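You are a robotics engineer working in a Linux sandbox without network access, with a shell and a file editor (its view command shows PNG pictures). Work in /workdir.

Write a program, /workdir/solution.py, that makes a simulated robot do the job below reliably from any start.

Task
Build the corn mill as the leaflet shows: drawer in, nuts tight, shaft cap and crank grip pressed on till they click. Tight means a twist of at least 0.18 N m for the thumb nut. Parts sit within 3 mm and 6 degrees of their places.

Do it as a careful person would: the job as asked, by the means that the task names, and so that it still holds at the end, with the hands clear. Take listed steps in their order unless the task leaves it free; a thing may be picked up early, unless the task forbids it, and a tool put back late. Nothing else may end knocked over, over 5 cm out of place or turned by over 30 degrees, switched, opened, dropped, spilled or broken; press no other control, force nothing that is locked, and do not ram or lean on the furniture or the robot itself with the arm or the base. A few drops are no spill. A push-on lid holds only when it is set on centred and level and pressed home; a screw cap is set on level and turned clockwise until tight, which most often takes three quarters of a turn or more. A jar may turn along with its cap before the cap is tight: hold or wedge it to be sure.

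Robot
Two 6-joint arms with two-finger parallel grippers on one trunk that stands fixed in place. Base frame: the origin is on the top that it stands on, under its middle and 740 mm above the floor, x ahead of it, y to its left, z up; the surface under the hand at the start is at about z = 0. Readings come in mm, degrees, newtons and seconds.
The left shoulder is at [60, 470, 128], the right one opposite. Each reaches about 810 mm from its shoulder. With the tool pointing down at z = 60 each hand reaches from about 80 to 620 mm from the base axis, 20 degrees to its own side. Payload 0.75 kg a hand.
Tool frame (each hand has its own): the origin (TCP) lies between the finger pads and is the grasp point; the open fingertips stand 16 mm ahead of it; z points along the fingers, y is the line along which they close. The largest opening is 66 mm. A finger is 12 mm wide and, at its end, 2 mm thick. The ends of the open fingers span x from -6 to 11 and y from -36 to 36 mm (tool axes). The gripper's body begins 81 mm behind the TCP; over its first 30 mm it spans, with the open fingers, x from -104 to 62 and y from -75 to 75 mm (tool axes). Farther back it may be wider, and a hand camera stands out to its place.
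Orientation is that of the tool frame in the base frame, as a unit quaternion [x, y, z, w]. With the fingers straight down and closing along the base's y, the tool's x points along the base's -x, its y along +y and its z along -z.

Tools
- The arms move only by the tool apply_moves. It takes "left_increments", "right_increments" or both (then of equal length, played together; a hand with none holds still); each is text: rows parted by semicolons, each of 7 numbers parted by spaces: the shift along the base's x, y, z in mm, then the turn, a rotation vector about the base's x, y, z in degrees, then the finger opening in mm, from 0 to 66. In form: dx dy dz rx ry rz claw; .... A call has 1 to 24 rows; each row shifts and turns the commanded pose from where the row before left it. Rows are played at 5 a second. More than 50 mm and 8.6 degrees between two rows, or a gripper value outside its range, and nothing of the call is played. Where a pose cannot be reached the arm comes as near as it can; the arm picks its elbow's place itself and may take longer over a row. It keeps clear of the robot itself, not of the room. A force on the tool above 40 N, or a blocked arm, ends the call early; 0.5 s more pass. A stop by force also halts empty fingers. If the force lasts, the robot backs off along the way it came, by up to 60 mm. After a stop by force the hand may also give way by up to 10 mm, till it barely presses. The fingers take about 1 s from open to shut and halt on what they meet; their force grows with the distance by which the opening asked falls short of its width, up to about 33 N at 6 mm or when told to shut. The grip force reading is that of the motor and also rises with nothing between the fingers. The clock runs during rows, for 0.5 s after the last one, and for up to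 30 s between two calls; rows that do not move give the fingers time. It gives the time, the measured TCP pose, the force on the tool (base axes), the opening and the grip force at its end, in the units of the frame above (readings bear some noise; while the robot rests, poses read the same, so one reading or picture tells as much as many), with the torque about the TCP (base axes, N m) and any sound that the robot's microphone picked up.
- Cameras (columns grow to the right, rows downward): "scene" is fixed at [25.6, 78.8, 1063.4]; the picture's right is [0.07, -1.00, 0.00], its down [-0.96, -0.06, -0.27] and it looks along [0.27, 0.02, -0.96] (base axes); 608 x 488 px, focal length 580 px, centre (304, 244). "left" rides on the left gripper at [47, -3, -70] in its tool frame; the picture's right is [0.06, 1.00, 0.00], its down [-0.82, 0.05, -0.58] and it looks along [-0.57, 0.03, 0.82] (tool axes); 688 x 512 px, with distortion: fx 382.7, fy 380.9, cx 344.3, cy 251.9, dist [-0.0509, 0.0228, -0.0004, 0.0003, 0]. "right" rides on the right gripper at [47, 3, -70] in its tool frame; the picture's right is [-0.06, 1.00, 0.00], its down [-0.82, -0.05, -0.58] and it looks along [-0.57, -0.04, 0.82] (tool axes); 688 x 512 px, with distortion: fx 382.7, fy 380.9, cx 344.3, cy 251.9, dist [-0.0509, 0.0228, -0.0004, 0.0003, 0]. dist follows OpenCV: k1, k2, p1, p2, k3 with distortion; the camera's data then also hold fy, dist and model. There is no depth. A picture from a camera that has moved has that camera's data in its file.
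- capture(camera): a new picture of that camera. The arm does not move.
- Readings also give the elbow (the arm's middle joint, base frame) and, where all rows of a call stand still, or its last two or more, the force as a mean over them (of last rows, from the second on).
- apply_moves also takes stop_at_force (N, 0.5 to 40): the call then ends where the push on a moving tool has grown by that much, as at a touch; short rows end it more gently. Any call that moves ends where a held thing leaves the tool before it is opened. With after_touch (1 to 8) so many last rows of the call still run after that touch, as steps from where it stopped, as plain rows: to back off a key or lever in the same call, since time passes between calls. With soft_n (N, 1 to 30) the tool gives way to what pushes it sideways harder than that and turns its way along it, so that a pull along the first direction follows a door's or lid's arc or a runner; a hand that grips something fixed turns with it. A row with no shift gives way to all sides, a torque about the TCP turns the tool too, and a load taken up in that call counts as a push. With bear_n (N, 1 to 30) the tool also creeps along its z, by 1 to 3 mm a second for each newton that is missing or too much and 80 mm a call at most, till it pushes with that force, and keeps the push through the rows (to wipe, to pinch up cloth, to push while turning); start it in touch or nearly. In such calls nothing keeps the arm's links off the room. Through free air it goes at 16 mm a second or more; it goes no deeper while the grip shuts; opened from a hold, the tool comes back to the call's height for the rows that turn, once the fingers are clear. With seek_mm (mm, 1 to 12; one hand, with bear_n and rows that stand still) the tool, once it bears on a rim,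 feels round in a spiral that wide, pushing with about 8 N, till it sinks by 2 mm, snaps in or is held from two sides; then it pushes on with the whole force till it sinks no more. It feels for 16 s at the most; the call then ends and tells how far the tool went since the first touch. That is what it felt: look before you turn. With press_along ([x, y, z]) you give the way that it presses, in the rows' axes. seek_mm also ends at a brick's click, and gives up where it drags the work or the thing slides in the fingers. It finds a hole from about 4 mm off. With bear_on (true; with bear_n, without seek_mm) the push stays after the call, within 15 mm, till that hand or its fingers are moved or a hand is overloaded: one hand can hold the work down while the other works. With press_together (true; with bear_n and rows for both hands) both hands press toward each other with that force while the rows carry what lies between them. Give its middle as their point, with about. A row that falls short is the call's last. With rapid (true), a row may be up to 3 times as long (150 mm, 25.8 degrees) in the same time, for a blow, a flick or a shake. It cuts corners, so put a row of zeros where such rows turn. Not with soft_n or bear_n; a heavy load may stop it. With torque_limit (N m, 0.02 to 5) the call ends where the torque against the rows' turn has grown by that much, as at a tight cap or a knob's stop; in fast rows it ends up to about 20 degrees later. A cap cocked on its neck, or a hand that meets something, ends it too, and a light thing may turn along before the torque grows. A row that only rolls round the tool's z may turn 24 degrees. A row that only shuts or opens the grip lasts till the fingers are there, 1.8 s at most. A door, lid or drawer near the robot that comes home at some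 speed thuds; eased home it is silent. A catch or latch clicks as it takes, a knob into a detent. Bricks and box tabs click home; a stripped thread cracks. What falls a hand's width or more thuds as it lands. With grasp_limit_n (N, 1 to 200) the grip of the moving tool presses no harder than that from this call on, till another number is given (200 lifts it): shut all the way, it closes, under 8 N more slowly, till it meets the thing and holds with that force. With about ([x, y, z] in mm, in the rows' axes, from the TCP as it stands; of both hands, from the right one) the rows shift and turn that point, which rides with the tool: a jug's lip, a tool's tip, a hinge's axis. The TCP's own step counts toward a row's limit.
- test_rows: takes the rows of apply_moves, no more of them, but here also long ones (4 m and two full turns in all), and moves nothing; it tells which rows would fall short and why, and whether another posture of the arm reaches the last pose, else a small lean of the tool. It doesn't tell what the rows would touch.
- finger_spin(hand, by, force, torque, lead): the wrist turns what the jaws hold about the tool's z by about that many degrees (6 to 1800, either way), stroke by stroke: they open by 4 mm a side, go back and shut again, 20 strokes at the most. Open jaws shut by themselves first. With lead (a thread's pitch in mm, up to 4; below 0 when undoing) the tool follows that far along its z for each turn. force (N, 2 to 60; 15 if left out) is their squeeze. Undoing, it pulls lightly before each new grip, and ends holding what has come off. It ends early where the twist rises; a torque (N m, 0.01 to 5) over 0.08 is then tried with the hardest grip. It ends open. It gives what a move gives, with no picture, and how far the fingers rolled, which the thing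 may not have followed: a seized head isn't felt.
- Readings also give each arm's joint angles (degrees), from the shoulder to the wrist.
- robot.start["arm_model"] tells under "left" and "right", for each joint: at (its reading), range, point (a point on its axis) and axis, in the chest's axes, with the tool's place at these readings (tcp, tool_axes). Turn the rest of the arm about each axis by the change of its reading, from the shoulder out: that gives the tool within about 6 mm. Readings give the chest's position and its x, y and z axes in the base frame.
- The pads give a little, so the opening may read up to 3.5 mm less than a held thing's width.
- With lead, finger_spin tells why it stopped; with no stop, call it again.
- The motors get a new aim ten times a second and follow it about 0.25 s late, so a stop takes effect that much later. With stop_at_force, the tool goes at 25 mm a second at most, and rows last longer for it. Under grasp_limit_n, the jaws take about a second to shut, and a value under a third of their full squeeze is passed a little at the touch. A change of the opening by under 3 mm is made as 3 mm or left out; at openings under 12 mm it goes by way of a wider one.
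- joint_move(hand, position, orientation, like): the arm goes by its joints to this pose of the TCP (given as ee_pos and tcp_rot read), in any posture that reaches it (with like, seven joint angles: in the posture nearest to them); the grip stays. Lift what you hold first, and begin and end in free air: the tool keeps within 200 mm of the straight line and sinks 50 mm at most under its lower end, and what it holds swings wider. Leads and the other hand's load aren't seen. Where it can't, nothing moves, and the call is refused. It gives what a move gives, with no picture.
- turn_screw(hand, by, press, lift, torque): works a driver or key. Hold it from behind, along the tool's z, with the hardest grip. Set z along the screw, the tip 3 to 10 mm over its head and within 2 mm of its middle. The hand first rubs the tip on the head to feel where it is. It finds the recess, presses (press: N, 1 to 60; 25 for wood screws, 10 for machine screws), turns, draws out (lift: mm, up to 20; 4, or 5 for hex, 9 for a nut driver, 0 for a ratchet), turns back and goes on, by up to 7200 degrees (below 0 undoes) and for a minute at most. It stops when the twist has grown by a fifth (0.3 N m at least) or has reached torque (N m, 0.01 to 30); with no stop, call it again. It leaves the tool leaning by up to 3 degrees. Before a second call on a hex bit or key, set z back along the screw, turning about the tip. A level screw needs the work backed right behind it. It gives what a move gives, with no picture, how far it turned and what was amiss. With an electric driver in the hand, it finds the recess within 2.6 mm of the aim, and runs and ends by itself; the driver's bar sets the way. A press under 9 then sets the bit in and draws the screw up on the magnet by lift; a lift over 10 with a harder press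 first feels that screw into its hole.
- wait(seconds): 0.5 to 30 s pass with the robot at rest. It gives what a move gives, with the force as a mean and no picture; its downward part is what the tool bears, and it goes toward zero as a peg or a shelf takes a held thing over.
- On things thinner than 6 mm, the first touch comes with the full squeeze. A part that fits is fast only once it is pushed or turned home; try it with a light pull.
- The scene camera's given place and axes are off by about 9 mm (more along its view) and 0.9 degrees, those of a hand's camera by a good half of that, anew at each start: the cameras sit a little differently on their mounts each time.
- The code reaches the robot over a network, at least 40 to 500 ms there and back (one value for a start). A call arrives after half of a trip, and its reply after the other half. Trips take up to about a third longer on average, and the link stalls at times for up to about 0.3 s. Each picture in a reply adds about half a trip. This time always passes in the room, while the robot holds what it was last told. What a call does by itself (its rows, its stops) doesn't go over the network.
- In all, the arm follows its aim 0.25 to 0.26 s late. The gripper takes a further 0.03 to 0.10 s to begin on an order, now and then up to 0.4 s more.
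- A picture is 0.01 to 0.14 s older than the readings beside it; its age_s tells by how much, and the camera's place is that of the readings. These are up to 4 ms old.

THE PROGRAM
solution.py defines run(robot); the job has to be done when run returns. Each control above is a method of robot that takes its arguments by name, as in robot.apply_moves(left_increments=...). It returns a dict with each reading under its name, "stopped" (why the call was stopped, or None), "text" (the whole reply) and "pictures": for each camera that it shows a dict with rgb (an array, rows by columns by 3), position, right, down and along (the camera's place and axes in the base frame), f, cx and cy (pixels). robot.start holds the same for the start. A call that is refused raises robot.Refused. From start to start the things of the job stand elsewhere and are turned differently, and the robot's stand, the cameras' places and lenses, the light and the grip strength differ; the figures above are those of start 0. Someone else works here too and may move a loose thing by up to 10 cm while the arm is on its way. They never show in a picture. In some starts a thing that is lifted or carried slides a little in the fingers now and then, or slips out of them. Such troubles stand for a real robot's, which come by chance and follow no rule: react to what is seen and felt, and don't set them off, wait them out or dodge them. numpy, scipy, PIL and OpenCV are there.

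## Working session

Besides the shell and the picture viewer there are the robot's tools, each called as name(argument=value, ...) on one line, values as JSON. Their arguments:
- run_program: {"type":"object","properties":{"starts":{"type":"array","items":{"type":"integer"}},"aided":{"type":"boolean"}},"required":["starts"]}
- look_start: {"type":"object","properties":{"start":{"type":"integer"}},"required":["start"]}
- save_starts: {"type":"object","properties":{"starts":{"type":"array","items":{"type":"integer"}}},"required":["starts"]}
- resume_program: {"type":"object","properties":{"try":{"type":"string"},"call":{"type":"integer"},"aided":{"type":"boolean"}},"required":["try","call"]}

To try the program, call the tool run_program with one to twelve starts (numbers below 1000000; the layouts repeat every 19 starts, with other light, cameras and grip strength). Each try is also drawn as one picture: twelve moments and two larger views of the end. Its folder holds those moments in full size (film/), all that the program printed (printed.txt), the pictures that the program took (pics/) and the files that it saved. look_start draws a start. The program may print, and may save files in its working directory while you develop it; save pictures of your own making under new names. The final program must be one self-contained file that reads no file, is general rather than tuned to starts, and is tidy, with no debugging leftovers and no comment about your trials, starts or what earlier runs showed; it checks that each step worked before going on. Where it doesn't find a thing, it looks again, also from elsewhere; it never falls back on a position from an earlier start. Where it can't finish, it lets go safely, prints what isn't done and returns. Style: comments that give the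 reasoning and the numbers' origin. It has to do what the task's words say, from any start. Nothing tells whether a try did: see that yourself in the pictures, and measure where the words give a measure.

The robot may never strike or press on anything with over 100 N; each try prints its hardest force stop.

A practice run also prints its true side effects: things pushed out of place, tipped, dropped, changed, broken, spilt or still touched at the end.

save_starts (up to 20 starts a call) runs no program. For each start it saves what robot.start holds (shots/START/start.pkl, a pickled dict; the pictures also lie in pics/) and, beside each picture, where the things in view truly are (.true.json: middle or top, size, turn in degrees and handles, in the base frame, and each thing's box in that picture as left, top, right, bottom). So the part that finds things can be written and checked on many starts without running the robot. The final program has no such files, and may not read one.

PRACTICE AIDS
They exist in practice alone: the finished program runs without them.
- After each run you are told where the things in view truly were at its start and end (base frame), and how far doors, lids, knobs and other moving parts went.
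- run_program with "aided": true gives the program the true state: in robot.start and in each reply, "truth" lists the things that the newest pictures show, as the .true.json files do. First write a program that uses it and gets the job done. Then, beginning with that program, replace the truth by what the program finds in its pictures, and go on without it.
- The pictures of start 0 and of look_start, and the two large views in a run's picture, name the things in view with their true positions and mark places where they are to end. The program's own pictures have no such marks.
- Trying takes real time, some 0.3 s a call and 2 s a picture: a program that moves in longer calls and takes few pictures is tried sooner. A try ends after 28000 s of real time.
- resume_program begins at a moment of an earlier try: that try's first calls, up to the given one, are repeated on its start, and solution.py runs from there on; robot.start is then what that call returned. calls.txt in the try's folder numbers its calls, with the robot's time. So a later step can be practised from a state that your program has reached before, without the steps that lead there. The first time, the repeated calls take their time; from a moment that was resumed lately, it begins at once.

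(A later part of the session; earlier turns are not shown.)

```bash
cd /workdir && ls -la . src dev && wc -l src/*.py dev/*.py
```

```text
.:
total 44
drwxr-xr-x  8 agent agent 4096 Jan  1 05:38 .
drwxr-xr-x 22 root  root  4096 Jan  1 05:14 ..
drwxr-xr-x  3 agent agent 4096 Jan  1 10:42 dev
drwxr-xr-x  2 agent agent 4096 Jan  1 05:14 pics
drwxr-xr-x 27 agent agent 4096 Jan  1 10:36 runs
drwxr-xr-x 21 agent agent 4096 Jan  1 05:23 shots
-rw-r--r--  1 agent agent 1028 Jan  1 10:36 solution.py
drwxr-xr-x  2 agent agent 4096 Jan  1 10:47 src
drwxr-xr-x  3 agent agent 4096 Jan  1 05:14 start0

dev:
total 92
drwxr-xr-x 3 agent agent 4096 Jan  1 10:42 .
drwxr-xr-x 8 agent agent 4096 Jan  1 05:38 ..
drwxr-xr-x 2 agent agent 4096 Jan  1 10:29 __pycache__
-rw-r--r-- 1 agent agent 1762 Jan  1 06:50 all.py
-rw-r--r-- 1 agent agent  524 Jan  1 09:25 blind.py
-rw-r--r-- 1 agent agent 1900 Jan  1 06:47 body.py
-rw-r--r-- 1 agent agent 1643 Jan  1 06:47 body2.py
-rw-r--r-- 1 agent agent 1089 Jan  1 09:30 dbg.py
-rw-r--r-- 1 agent agent 5131 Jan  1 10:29 devlib.py
-rw-r--r-- 1 agent agent 2167 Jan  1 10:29 devsol.py
-rw-r--r-- 1 agent agent 1984 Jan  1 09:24 fake.py
-rw-r--r-- 1 agent agent 1880 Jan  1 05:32 h.py
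-rw-r--r-- 1 agent agent 1820 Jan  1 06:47 kfit.py
-rw-r--r-- 1 agent agent 1283 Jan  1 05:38 kin.py
-rw-r--r-- 1 agent agent  958 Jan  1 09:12 lag.py
-rw-r--r-- 1 agent agent 5211 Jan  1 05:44 lib.py
-rw-r--r-- 1 agent agent 1243 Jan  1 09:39 map.py
-rw-r--r-- 1 agent agent  699 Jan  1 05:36 mont.py
-rw-r--r-- 1 agent agent 3843 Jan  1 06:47 parts.py
-rw-r--r-- 1 agent agent  512 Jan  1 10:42 sounds.py
-rw-r--r-- 1 agent agent 1211 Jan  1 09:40 steps.py

src:
total 100
drwxr-xr-x 2 agent agent  4096 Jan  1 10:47 .
drwxr-xr-x 8 agent agent  4096 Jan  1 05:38 ..
-rw-r--r-- 1 agent agent  2073 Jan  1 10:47 10_geom.py
-rw-r--r-- 1 agent agent  7718 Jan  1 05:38 20_solids.py
-rw-r--r-- 1 agent agent 10882 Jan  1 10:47 30_view.py
-rw-r--r-- 1 agent agent  6494 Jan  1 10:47 40_parts.py
-rw-r--r-- 1 agent agent 10093 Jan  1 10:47 50_arm.py
-rw-r--r-- 1 agent agent  3932 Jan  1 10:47 55_room.py
-rw-r--r-- 1 agent agent  5236 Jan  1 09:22 60_survey.py
-rw-r--r-- 1 agent agent  5534 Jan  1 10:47 70_bench.py
-rw-r--r-- 1 agent agent  7352 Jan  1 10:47 72_look.py
-rw-r--r-- 1 agent agent  5809 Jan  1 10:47 78_hands.py
-rw-r--r-- 1 agent agent 11503 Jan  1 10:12 80_job.py
    86 src/10_geom.py
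   160 src/20_solids.py
   197 src/30_view.py
   104 src/40_parts.py
   196 src/50_arm.py
    95 src/55_room.py
   108 src/60_survey.py
   113 src/70_bench.py
   128 src/72_look.py
   119 src/78_hands.py
   245 src/80_job.py
    35 dev/all.py
     9 dev/blind.py
    30 dev/body.py
    27 dev/body2.py
    15 dev/dbg.py
    87 dev/devlib.py
    46 dev/devsol.py
    33 dev/fake.py
    36 dev/h.py
    26 dev/kfit.py
    28 dev/kin.py
    20 dev/lag.py
    91 dev/lib.py
    24 dev/map.py
    15 dev/mont.py
    37 dev/parts.py
     7 dev/sounds.py
    21 dev/steps.py
  2138 total
```

```bash
cd /workdir && cat src/10_geom.py src/20_solids.py src/30_view.py
```

```text
import functools

import cv2
import numpy as np
from scipy.spatial.transform import Rotation

# ------------------------------------------------------------------------------------------ poses
# Lengths are in mm and angles in degrees. A pose is a 4 x 4 matrix.

UP = np.array([0.0, 0.0, 1.0])


def pose(rot=None, at=(0, 0, 0)):
    T = np.eye(4)
    if rot is not None:
        T[:3, :3] = rot
    T[:3, 3] = at
    return T


def turn(rotvec):
    return Rotation.from_rotvec(np.asarray(rotvec, float), degrees=True).as_matrix()


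def rotvec(rot):
    return Rotation.from_matrix(rot[:3, :3]).as_rotvec(degrees=True)


def upright(x, y, z=0.0, yaw=0.0):
    return pose(turn([0, 0, yaw]), (x, y, z))


def inverse(T):
    return pose(T[:3, :3].T, -T[:3, :3].T @ T[:3, 3])


def carry(T, points):
    return np.asarray(points, float) @ T[:3, :3].T + T[:3, 3]


def shifted(T, by):
    return pose(T[:3, :3], T[:3, 3] + np.asarray(by, float))


def nudged(T, step, about=None):
    """T shifted by step[:3] and turned by step[3:] about a point (its origin if none is given)."""
    about = T[:3, 3] if about is None else about
    rot = turn(step[3:])
    return pose(rot @ T[:3, :3], rot @ (T[:3, 3] - about) + about + step[:3])


def gap(A, B):
    """The step that takes pose B to pose A."""
    return np.r_[A[:3, 3] - B[:3, 3], rotvec(A[:3, :3] @ B[:3, :3].T)]


def unit(v):
    v = np.asarray(v, float)
    return v / (np.linalg.norm(v, axis=-1, keepdims=True) + 1e-12)


def wrap(angle, period=360.0):
    return (angle + period / 2) % period - period / 2


def bearing(v):
    return float(np.degrees(np.arctan2(v[1], v[0])))


def heading(angle):
    return np.array([np.cos(np.radians(angle)), np.sin(np.radians(angle)), 0.0])


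def yaw_of(T):
    return bearing(T[:3, 0])


def lean_of(T):
    return float(np.degrees(np.arccos(np.clip(T[2, 2], -1, 1))))


def swing(a, b):
    """The shortest rotation vector that takes direction a to direction b."""
    a, b = unit(a), unit(b)
    return unit(np.cross(a, b)) * np.degrees(np.arccos(np.clip(a @ b, -1, 1)))


# ----------------------------------------------------------------------------------------- solids
# Each solid tells which edges it shows to an eye (points, their directions, how much they count)
# and which rays it blocks.

def spread(length, step, least=2):
    n = max(least, int(length / step + 0.37))
    return (np.arange(n) + 0.5) / n


class Lathe:
    """A turned solid. Its profile of (radius, height[, crease]) runs from the bottom round the
    outside to the top. A corner counts where it forms the outline, and elsewhere as much as its
    crease value says; one with a negative value never counts."""

    def __init__(self, profile, place=None, weight=1.0):
        self.rz = np.array([p[:2] for p in profile], float)
        self.crease = [p[2] if len(p) > 2 else 0.0 for p in profile]
        self.place = np.eye(4) if place is None else place
        self.weight = weight
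        run = unit(np.diff(self.rz, axis=0))
        self.normal = np.c_[run[:, 1], -run[:, 0]]

    def edges(self, eye, step):
        eye = carry(inverse(self.place), eye)
        far, side = np.hypot(eye[0], eye[1]), np.arctan2(eye[1], eye[0])
        out = []
        for k, (r, z) in enumerate(self.rz):
            if r <= 0 or self.crease[k] < 0:
                continue
            a = 2 * np.pi * spread(2 * np.pi * r, step, 16)
            faces = [n[0] * (far * np.cos(a - side) - r) + n[1] * (eye[2] - z) > 0
                     for n in self.normal[[max(k - 1, 0), min(k, len(self.normal) - 1)]]]
            w = np.where(faces[0] != faces[1], 1.0, np.where(faces[0], self.crease[k], 0.0))
            out.append(np.c_[r * np.cos(a), r * np.sin(a), z + 0 * a, -np.sin(a), np.cos(a), 0 * a, w])
        for (r0, z0), (r1, z1), n in zip(self.rz, self.rz[1:], self.normal):
            cosine = (n[0] * r0 + n[1] * (z0 - eye[2])) / (n[0] * far + 1e-9)
            if n[0] > 0.2 and abs(cosine) < 1 and z1 - z0 > 2:
                s = spread(np.hypot(r1 - r0, z1 - z0), step)[:, None]
                for a in side + np.arccos(cosine) * np.array([-1, 1]):
                    p, q = (np.array([r * np.cos(a), r * np.sin(a), z]) for r, z in ((r0, z0), (r1, z1)))
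                    out.append(np.c_[p + s * (q - p), np.tile(unit(q - p), (len(s), 1)), np.ones(len(s))])
        out = np.vstack(out)
        return carry(self.place, out[:, :3]), out[:, 3:6] @ self.place[:3, :3].T, out[:, 6] * self.weight

    def blocks(self, points, rays):
        p = carry(inverse(self.place), points)[:, :, None]
        d = (rays @ self.place[:3, :3])[:, :, None]
        # The walls are sunk a little, so that a ray that grazes them passes.
        r0, z0 = (self.rz[:-1] - 0.05 * self.normal).T
        r1, z1 = (self.rz[1:] - 0.05 * self.normal).T
        z1 = np.where(np.abs(z1 - z0) < 1e-3, z0 + 1e-3, z1)
        slope = (r1 - r0) / (z1 - z0)
        here, grows = r0 + slope * (p[:, 2] - z0), slope * d[:, 2]
        a = d[:, 0] ** 2 + d[:, 1] ** 2 - grows ** 2
        b = p[:, 0] * d[:, 0] + p[:, 1] * d[:, 1] - here * grows
        c = p[:, 0] ** 2 + p[:, 1] ** 2 - here ** 2
        root = b * b - a * c
        hit = np.zeros(len(points), bool)
        for sign in (-1, 1):
            t = (-b + sign * np.sqrt(np.abs(root))) / (a + 1e-12)
            along = (p[:, 2] + t * d[:, 2] - z0) / (z1 - z0)
            hit |= ((root > 0) & (t > 0.4) & (along >= 0) & (along <= 1)).any(axis=1)
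        return hit


class Prism:
    """An upright solid over a convex, anticlockwise outline. crease says how much its edges count
    where they do not form the outline; bevel is the radius to which they are rounded."""

    def __init__(self, outline, low, high, crease=0.0, bevel=0.0, place=None, weight=1.0, foot=1.0):
        ring = np.array(outline, float)
        n = len(ring)
        run = unit(np.roll(ring, -1, axis=0) - ring)
        self.normal = np.vstack([np.c_[run[:, 1], -run[:, 0], np.zeros(n)], -UP, UP])
        self.reach = np.r_[(self.normal[:n, :2] * ring).sum(axis=1), -low, high]
        self.lines = []
        for k in range(n):
            a, b = ring[k], ring[(k + 1) % n]
            self.lines += [(np.r_[a, low], np.r_[b, low], k, n, foot),
                           (np.r_[a, high], np.r_[b, high], k, n + 1, 1.0),
                           (np.r_[a, low], np.r_[a, high], k, (k - 1) % n, 1.0)]
        self.crease, self.bevel, self.weight = crease, bevel, weight
        self.place = np.eye(4) if place is None else place

    def edges(self, eye, step):
        eye = carry(inverse(self.place), eye)
        facing = self.normal @ eye > self.reach
        out = [np.zeros((0, 7))]
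        for a, b, f, g, w in self.lines:
            if not (facing[f] or facing[g]):
                continue
            along, corner = unit(b - a), self.normal[f] + self.normal[g]
            bulge = unit(corner)
            if facing[f] != facing[g]:
                bulge = unit(np.cross(along, eye - a))
                bulge *= np.sign(bulge @ corner)
            else:
                w = w * self.crease
            inset = self.bevel * (bulge - corner / (1 + self.normal[f] @ self.normal[g]))
            s = spread(np.linalg.norm(b - a), step)[:, None]
            out.append(np.c_[a + inset + s * (b - a), np.tile(along, (len(s), 1)), np.full(len(s), w)])
        out = np.vstack(out)
        return carry(self.place, out[:, :3]), out[:, 3:6] @ self.place[:3, :3].T, out[:, 6] * self.weight

    def blocks(self, points, rays):
        room = self.reach - 0.05 - 0.3 * self.bevel - carry(inverse(self.place), points) @ self.normal.T
        speed = rays @ self.place[:3, :3] @ self.normal.T
        t = room / np.where(np.abs(speed) < 1e-9, 1e-9, speed)
        enters = np.where(speed < 0, t, -np.inf).max(axis=1)
        leaves = np.where(speed >= 0, t, np.inf).min(axis=1)
        return leaves > np.maximum(enters, 0.4) + 2 * self.bevel


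def box(x0, x1, y0, y1, z0, z1, **kw):
    return Prism([(x0, y0), (x1, y0), (x1, y1), (x0, y1)], z0, z1, **kw)


class Line:
    """A line on a surface, such as the rim of a hole. It shows from the side that `side` points to."""

    def __init__(self, points, side=UP, weight=1.0):
        self.points, self.side, self.weight = np.array(points, float), np.array(side, float), weight

    def edges(self, eye, step):
        runs = np.diff(self.points, axis=0)
        far = np.r_[0, np.cumsum(np.linalg.norm(runs, axis=1))]
        s = spread(far[-1], step, 12) * far[-1]
        k = np.searchsorted(far, s) - 1
        p = self.points[k] + unit(runs[k]) * (s - far[k])[:, None]
        return p, unit(runs[k]), self.weight * ((eye - p) @ self.side > 0)

    def blocks(self, points, rays):
        return np.zeros(len(points), bool)


def circle(x, y, z, radius, corners=48, start=0.0):
    a = np.radians(start + np.arange(corners + 1) * 360.0 / corners)
    return np.c_[x + radius * np.cos(a), y + radius * np.sin(a), z + 0 * a]


class Shape:
    """A rigid set of solids. Another shape can be one of them, at a given place."""

    def __init__(self, solids, place=None, weight=1.0):
        self.solids, self.weight = list(solids), weight
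        self.place = np.eye(4) if place is None else place

    def at(self, place, weight=1.0):
        return Shape([self], place, weight)

    def edges(self, eye, step):
        eye = carry(inverse(self.place), eye)
        p, t, w = (np.concatenate(part) for part in zip(*(s.edges(eye, step) for s in self.solids)))
        return carry(self.place, p), t @ self.place[:3, :3].T, w * self.weight

    def blocks(self, points, rays):
        points, rays = carry(inverse(self.place), points), rays @ self.place[:3, :3]
        return np.any([s.blocks(points, rays) for s in self.solids], axis=0)


# --------------------------------------------------------------------------------------- pictures

class View:
    """A picture with its camera. `hidden` marks what the robot's own fingers cover."""

    def __init__(self, picture, place=None):
        self.rgb = np.asarray(picture["rgb"])[:, :, :3].astype(np.float32)
        self.focal = np.array([picture["f"], picture.get("fy", picture["f"])], float)
        self.centre = np.array([picture["cx"], picture["cy"]], float) - 0.5
        self.dist = np.array(picture.get("dist", [0] * 5), float)
        if place is None:
            u, _, v = np.linalg.svd(np.column_stack([picture[k] for k in ("right", "down", "along")]))
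            place = pose(u @ v, picture["position"])
        self.place = place
        self.hidden = np.zeros(self.rgb.shape[:2], bool)
        self.smooth = cv2.GaussianBlur(self.rgb, (0, 0), 0.6)
        self.slants = {}

    @property
    def eye(self):
        return self.place[:3, 3]

    def project(self, points):
        p = (points - self.eye) @ self.place[:3, :3]
        x, y = (p[..., k] / np.maximum(p[..., 2], 1.0) for k in (0, 1))
        k1, k2, p1, p2, k3 = self.dist
        r = np.minimum(x * x + y * y, 2.0)
        grow = 1 + r * (k1 + r * (k2 + r * k3))
        return np.stack([x * grow + 2 * p1 * x * y + p2 * (r + 2 * x * x),
                         y * grow + p1 * (r + 2 * y * y) + 2 * p2 * x * y], axis=-1) * self.focal + self.centre

    def rays(self, pixels):
        flat = (np.asarray(pixels, float).reshape(-1, 1, 2) - self.centre) / self.focal
        flat = cv2.undistortPoints(flat, np.eye(3), self.dist)[:, 0]
        return unit(np.c_[flat, np.ones(len(flat))] @ self.place[:3, :3].T)

    def on_level(self, pixels, z):
        rays = self.rays(pixels)
        return self.eye + rays * ((z - self.eye[2]) / np.minimum(rays[:, 2], -1e-3))[:, None]

    def shows(self, pixels, margin=4):
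        h, w = self.hidden.shape
        u, v = np.rint(pixels[..., 0]).astype(int), np.rint(pixels[..., 1]).astype(int)
        inside = (u >= margin) & (u < w - margin) & (v >= margin) & (v < h - margin)
        return inside & ~self.hidden[np.clip(v, 0, h - 1), np.clip(u, 0, w - 1)]

    def slant(self, blur):
        """Per pixel, the direction of the edge there (as cosine and sine of twice its angle), of
        length 1 at a clear edge whatever the light, and near 0 in grain and soft shadow."""
        if blur not in self.slants:
            log = cv2.GaussianBlur(np.log(self.rgb + 14), (0, 0), 0.9)
            gx, gy = (cv2.Scharr(log, cv2.CV_32F, *d, scale=1 / 32) for d in ((1, 0), (0, 1)))
            power = (gx * gx + gy * gy).sum(axis=2) + 0.055 ** 2
            both = np.dstack([(gx * gx - gy * gy).sum(axis=2), (2 * gx * gy).sum(axis=2)]) / power[..., None]
            self.slants[blur] = cv2.GaussianBlur(both, (0, 0), blur) if blur else both
        return self.slants[blur]

    def outline(self, shape, place, behind=(), spacing=5.0):
        """The edges of a shape that this picture should show: points, directions and weights."""
        eye = carry(inverse(place), self.eye)
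        points, runs, weights = shape.edges(eye, spacing * np.linalg.norm(eye) / self.focal[0])
        keep = (weights > 0) & self.shows(self.project(carry(place, points)))
        points, runs, weights = points[keep], runs[keep], weights[keep]
        keep = ~shape.blocks(points, unit(eye - points))
        world = carry(place, points)
        for other in behind:
            keep &= ~other.blocks(world, unit(self.eye - world))
        return points[keep], runs[keep], weights[keep]

    def trace(self, points, runs):
        """Pixels of edge points, the edges' normals there, and how many pixels a mm of edge takes."""
        pixels = self.project(points)
        along = (self.project(points + 0.1 * runs) - pixels) * 10
        return pixels, unit(along)[..., ::-1] * (1, -1), np.linalg.norm(along, axis=-1)

    def edges_near(self, pixels, normals, reach):
        """How far along each normal the best edge lies, and its contrast (0 where there is none)."""
        s = np.arange(-reach - 1.0, reach + 1.25, 0.5)
        line = pixels[:, None] + s[:, None] * normals[:, None]
        across = normals[:, None, ::-1] * (1, -1)
        colour = sum(cv2.remap(self.smooth, (line + k * across).astype(np.float32), None, cv2.INTER_LINEAR)
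                     for k in (-1.5, 0, 1.5)) / 3
        change = np.linalg.norm(colour[:, 2:] - colour[:, :-2], axis=2)
        contrast = (change / (np.linalg.norm(colour[:, 1:-1], axis=2) + 40))[:, 1:-1]
        before, here, after = change[:, :-2], change[:, 1:-1], change[:, 2:]
        peaks = (here >= before) & (here > after) & self.shows(line[:, 2:-2], 1)
        merit = peaks * np.sqrt(contrast) * np.exp(-0.5 * (s[2:-2] / (0.6 * reach)) ** 2)
        k = np.arange(len(pixels)), merit.argmax(axis=1)
        fine = 0.25 * (before[k] - after[k]) / np.minimum(before[k] - 2 * here[k] + after[k], -1e-6)
        return s[2:-2][k[1]] + np.clip(fine, -0.25, 0.25), contrast[k] * peaks[k]

    def agreement(self, points, runs, weights, blur=1.5, least=0.5):
        """How well edges lie on the picture's; points and runs may hold many trial places at once."""
        pixels, normals, _ = self.trace(points, runs)
        seen = self.shows(pixels) * weights
        u = np.clip(np.rint(pixels[..., 0]).astype(int), 0, self.rgb.shape[1] - 1)
        v = np.clip(np.rint(pixels[..., 1]).astype(int), 0, self.rgb.shape[0] - 1)
        slant, (nx, ny) = self.slant(blur)[v, u], np.moveaxis(normals, -1, 0)
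        match = slant[..., 0] * (nx * nx - ny * ny) + slant[..., 1] * 2 * nx * ny
        return (match * seen).sum(axis=-1) / np.maximum(seen.sum(axis=-1), least * weights.sum() + 1e-9)


class Fit:
    """A shape's pose as found in pictures, the share of its edges that were there, how many
    edge points that was, and what they tell about the pose (an inverse covariance)."""

    def __init__(self, place, share=0.0, count=0, known=None):
        self.place, self.share, self.count, self.known = place, share, count, known


def fit(views, shape, guess, doubt, behind=(), reaches=(8, 5, 3, 2, 2), start=None, spacing=4.0, size_doubt=0.0):
    """Move a shape till its edges lie on those of the pictures. doubt is how far the guess may be
    off: along x, y, z and about them, or a whole covariance."""
    doubt = np.asarray(doubt, float)
    prior = np.linalg.inv(doubt) if doubt.ndim == 2 else np.diag(doubt ** -2)
    result = Fit(guess if start is None else start)
    for reach in reaches:
        found = []
        for view in views:
            points, runs, weights = view.outline(shape, result.place, behind, spacing)
            if len(points) < 4:
                continue
            pixels, normals, size = view.trace(carry(result.place, points), runs @ result.place[:3, :3].T)
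            offset, contrast = view.edges_near(pixels, normals, reach)
            # An edge seen nearly end on has its points crowded together.
            weights = weights * np.minimum(size / (np.median(size) + 1e-9), 1)
            found.append((view, points, pixels + offset[:, None] * normals, normals, weights,
                          np.clip((contrast - 0.02) / 0.06, 0, 1)))
        if not found:
            return Fit(result.place)
        weights, clear = (np.concatenate([f[k] for f in found]) for k in (4, 5))

        def misses(place):
            return np.concatenate([((v.project(carry(place, p)) - at) * n).sum(axis=1) for v, p, at, n, _, _ in found])

        place = result.place
        for _ in range(3):
            miss = misses(place)
            slope = np.column_stack([(misses(nudged(place, 0.02 * e)) - miss) / 0.02 for e in np.eye(6)])
            # Neighbouring edge points err alike, so each counts as good to 1.5 pixels only.
            trust = weights * clear / (1 + (miss / (0.3 * reach)) ** 2) ** 2 / 1.5 ** 2
            known, pull = slope.T @ (slope * trust[:, None]), slope.T @ (trust * miss)
            if len(views) == 1:
                # A thing that is a little smaller than its shape would seem farther away.
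                farther = np.r_[(place[:3, 3] - views[0].eye) * size_doubt, 0, 0, 0]
                taken = np.outer(known @ farther, farther) / (1 + farther @ known @ farther)
                known, pull = known - taken @ known, pull - taken @ pull
            step = np.linalg.solve(known + prior, -pull - prior @ gap(place, guess))
            place = nudged(place, step)
        met = weights * (clear > 0.3) * (np.abs(misses(place)) < 1.1)
        result = Fit(place, met.sum() / (weights.sum() + 1e-9), int(met.sum()), known)
    return result


def slide(view, shape, guess, reach, behind=(), yaws=(0,), blur=1.5):
    """The best place for a shape within `reach` mm across the line of sight, and its agreement."""
    sight = guess[:3, 3] - view.eye
    step = 1.3 * blur * np.linalg.norm(sight) / view.focal[0]
    a = unit(np.cross(sight, view.place[:3, 1]))
    grid = np.arange(-int(reach / step), int(reach / step) + 1) * step
    shifts = (grid[:, None, None] * a + grid[None, :, None] * unit(np.cross(sight, a))).reshape(-1, 3)
    best = (guess, -1.0)
    for yaw in yaws:
        place = nudged(guess, np.array([0, 0, 0, 0, 0, yaw], float))
        points, runs, weights = view.outline(shape, place, behind, 7.0)
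        if len(points) < 6:
            continue
        score = view.agreement(carry(place, points) + shifts[:, None], runs @ place[:3, :3].T, weights, blur, 0.8)
        k = (score * (1 - 0.12 * (shifts ** 2).sum(axis=1) / reach ** 2)).argmax()
        if score[k] > best[1]:
            best = (shifted(place, shifts[k]), float(score[k]))
    return best


def fingers(width):
    """The edges of the two fingers that a hand camera sees against the room (tool frame)."""
    lines = []
    for side in (-1, 1):
        def spot(x, y, z):
            return x, side * (y + width / 2), z
        lines += [Line([spot(8.8, -0.1, 16), spot(-1.1, -0.1, 16)], (1, 0, -1)),
                  Line([spot(-1.1, -0.1, 16), spot(-18.0, 4.64, -30.3)], (1, 0, -1)),
                  Line([spot(8.8, 1.9, 16), spot(16.1, 17.8, -20.3)], (1, 0, -1))]
    return Shape(lines)


def hide_fingers(view, tool, width):
    rim = np.array([(8.8, -0.1, 16), (8.8, 1.9, 16), (16.1, 17.8, -20.3), (22.4, 19, -40), (24, 50, -40)])
    back = np.array([(-28, 7.5, -58), (-18.0, 4.64, -30.3), (-1.1, -0.1, 16)])
    mask = np.zeros(view.hidden.shape, np.uint8)
    for side in (-1, 1):
        a, b = (view.project(carry(tool, (p + (0, width / 2, 0)) * (1, side, 1))) for p in (rim, back))
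        corners = [(344 + side * 2000, a[-1, 1]), (344 + side * 2000, 2000), (b[0, 0], 2000)]
        cv2.fillPoly(mask, [np.rint(np.vstack([a, corners, b])).astype(np.int32)], 1)
    view.hidden = cv2.dilate(mask, np.ones((7, 7), np.uint8)) > 0
```

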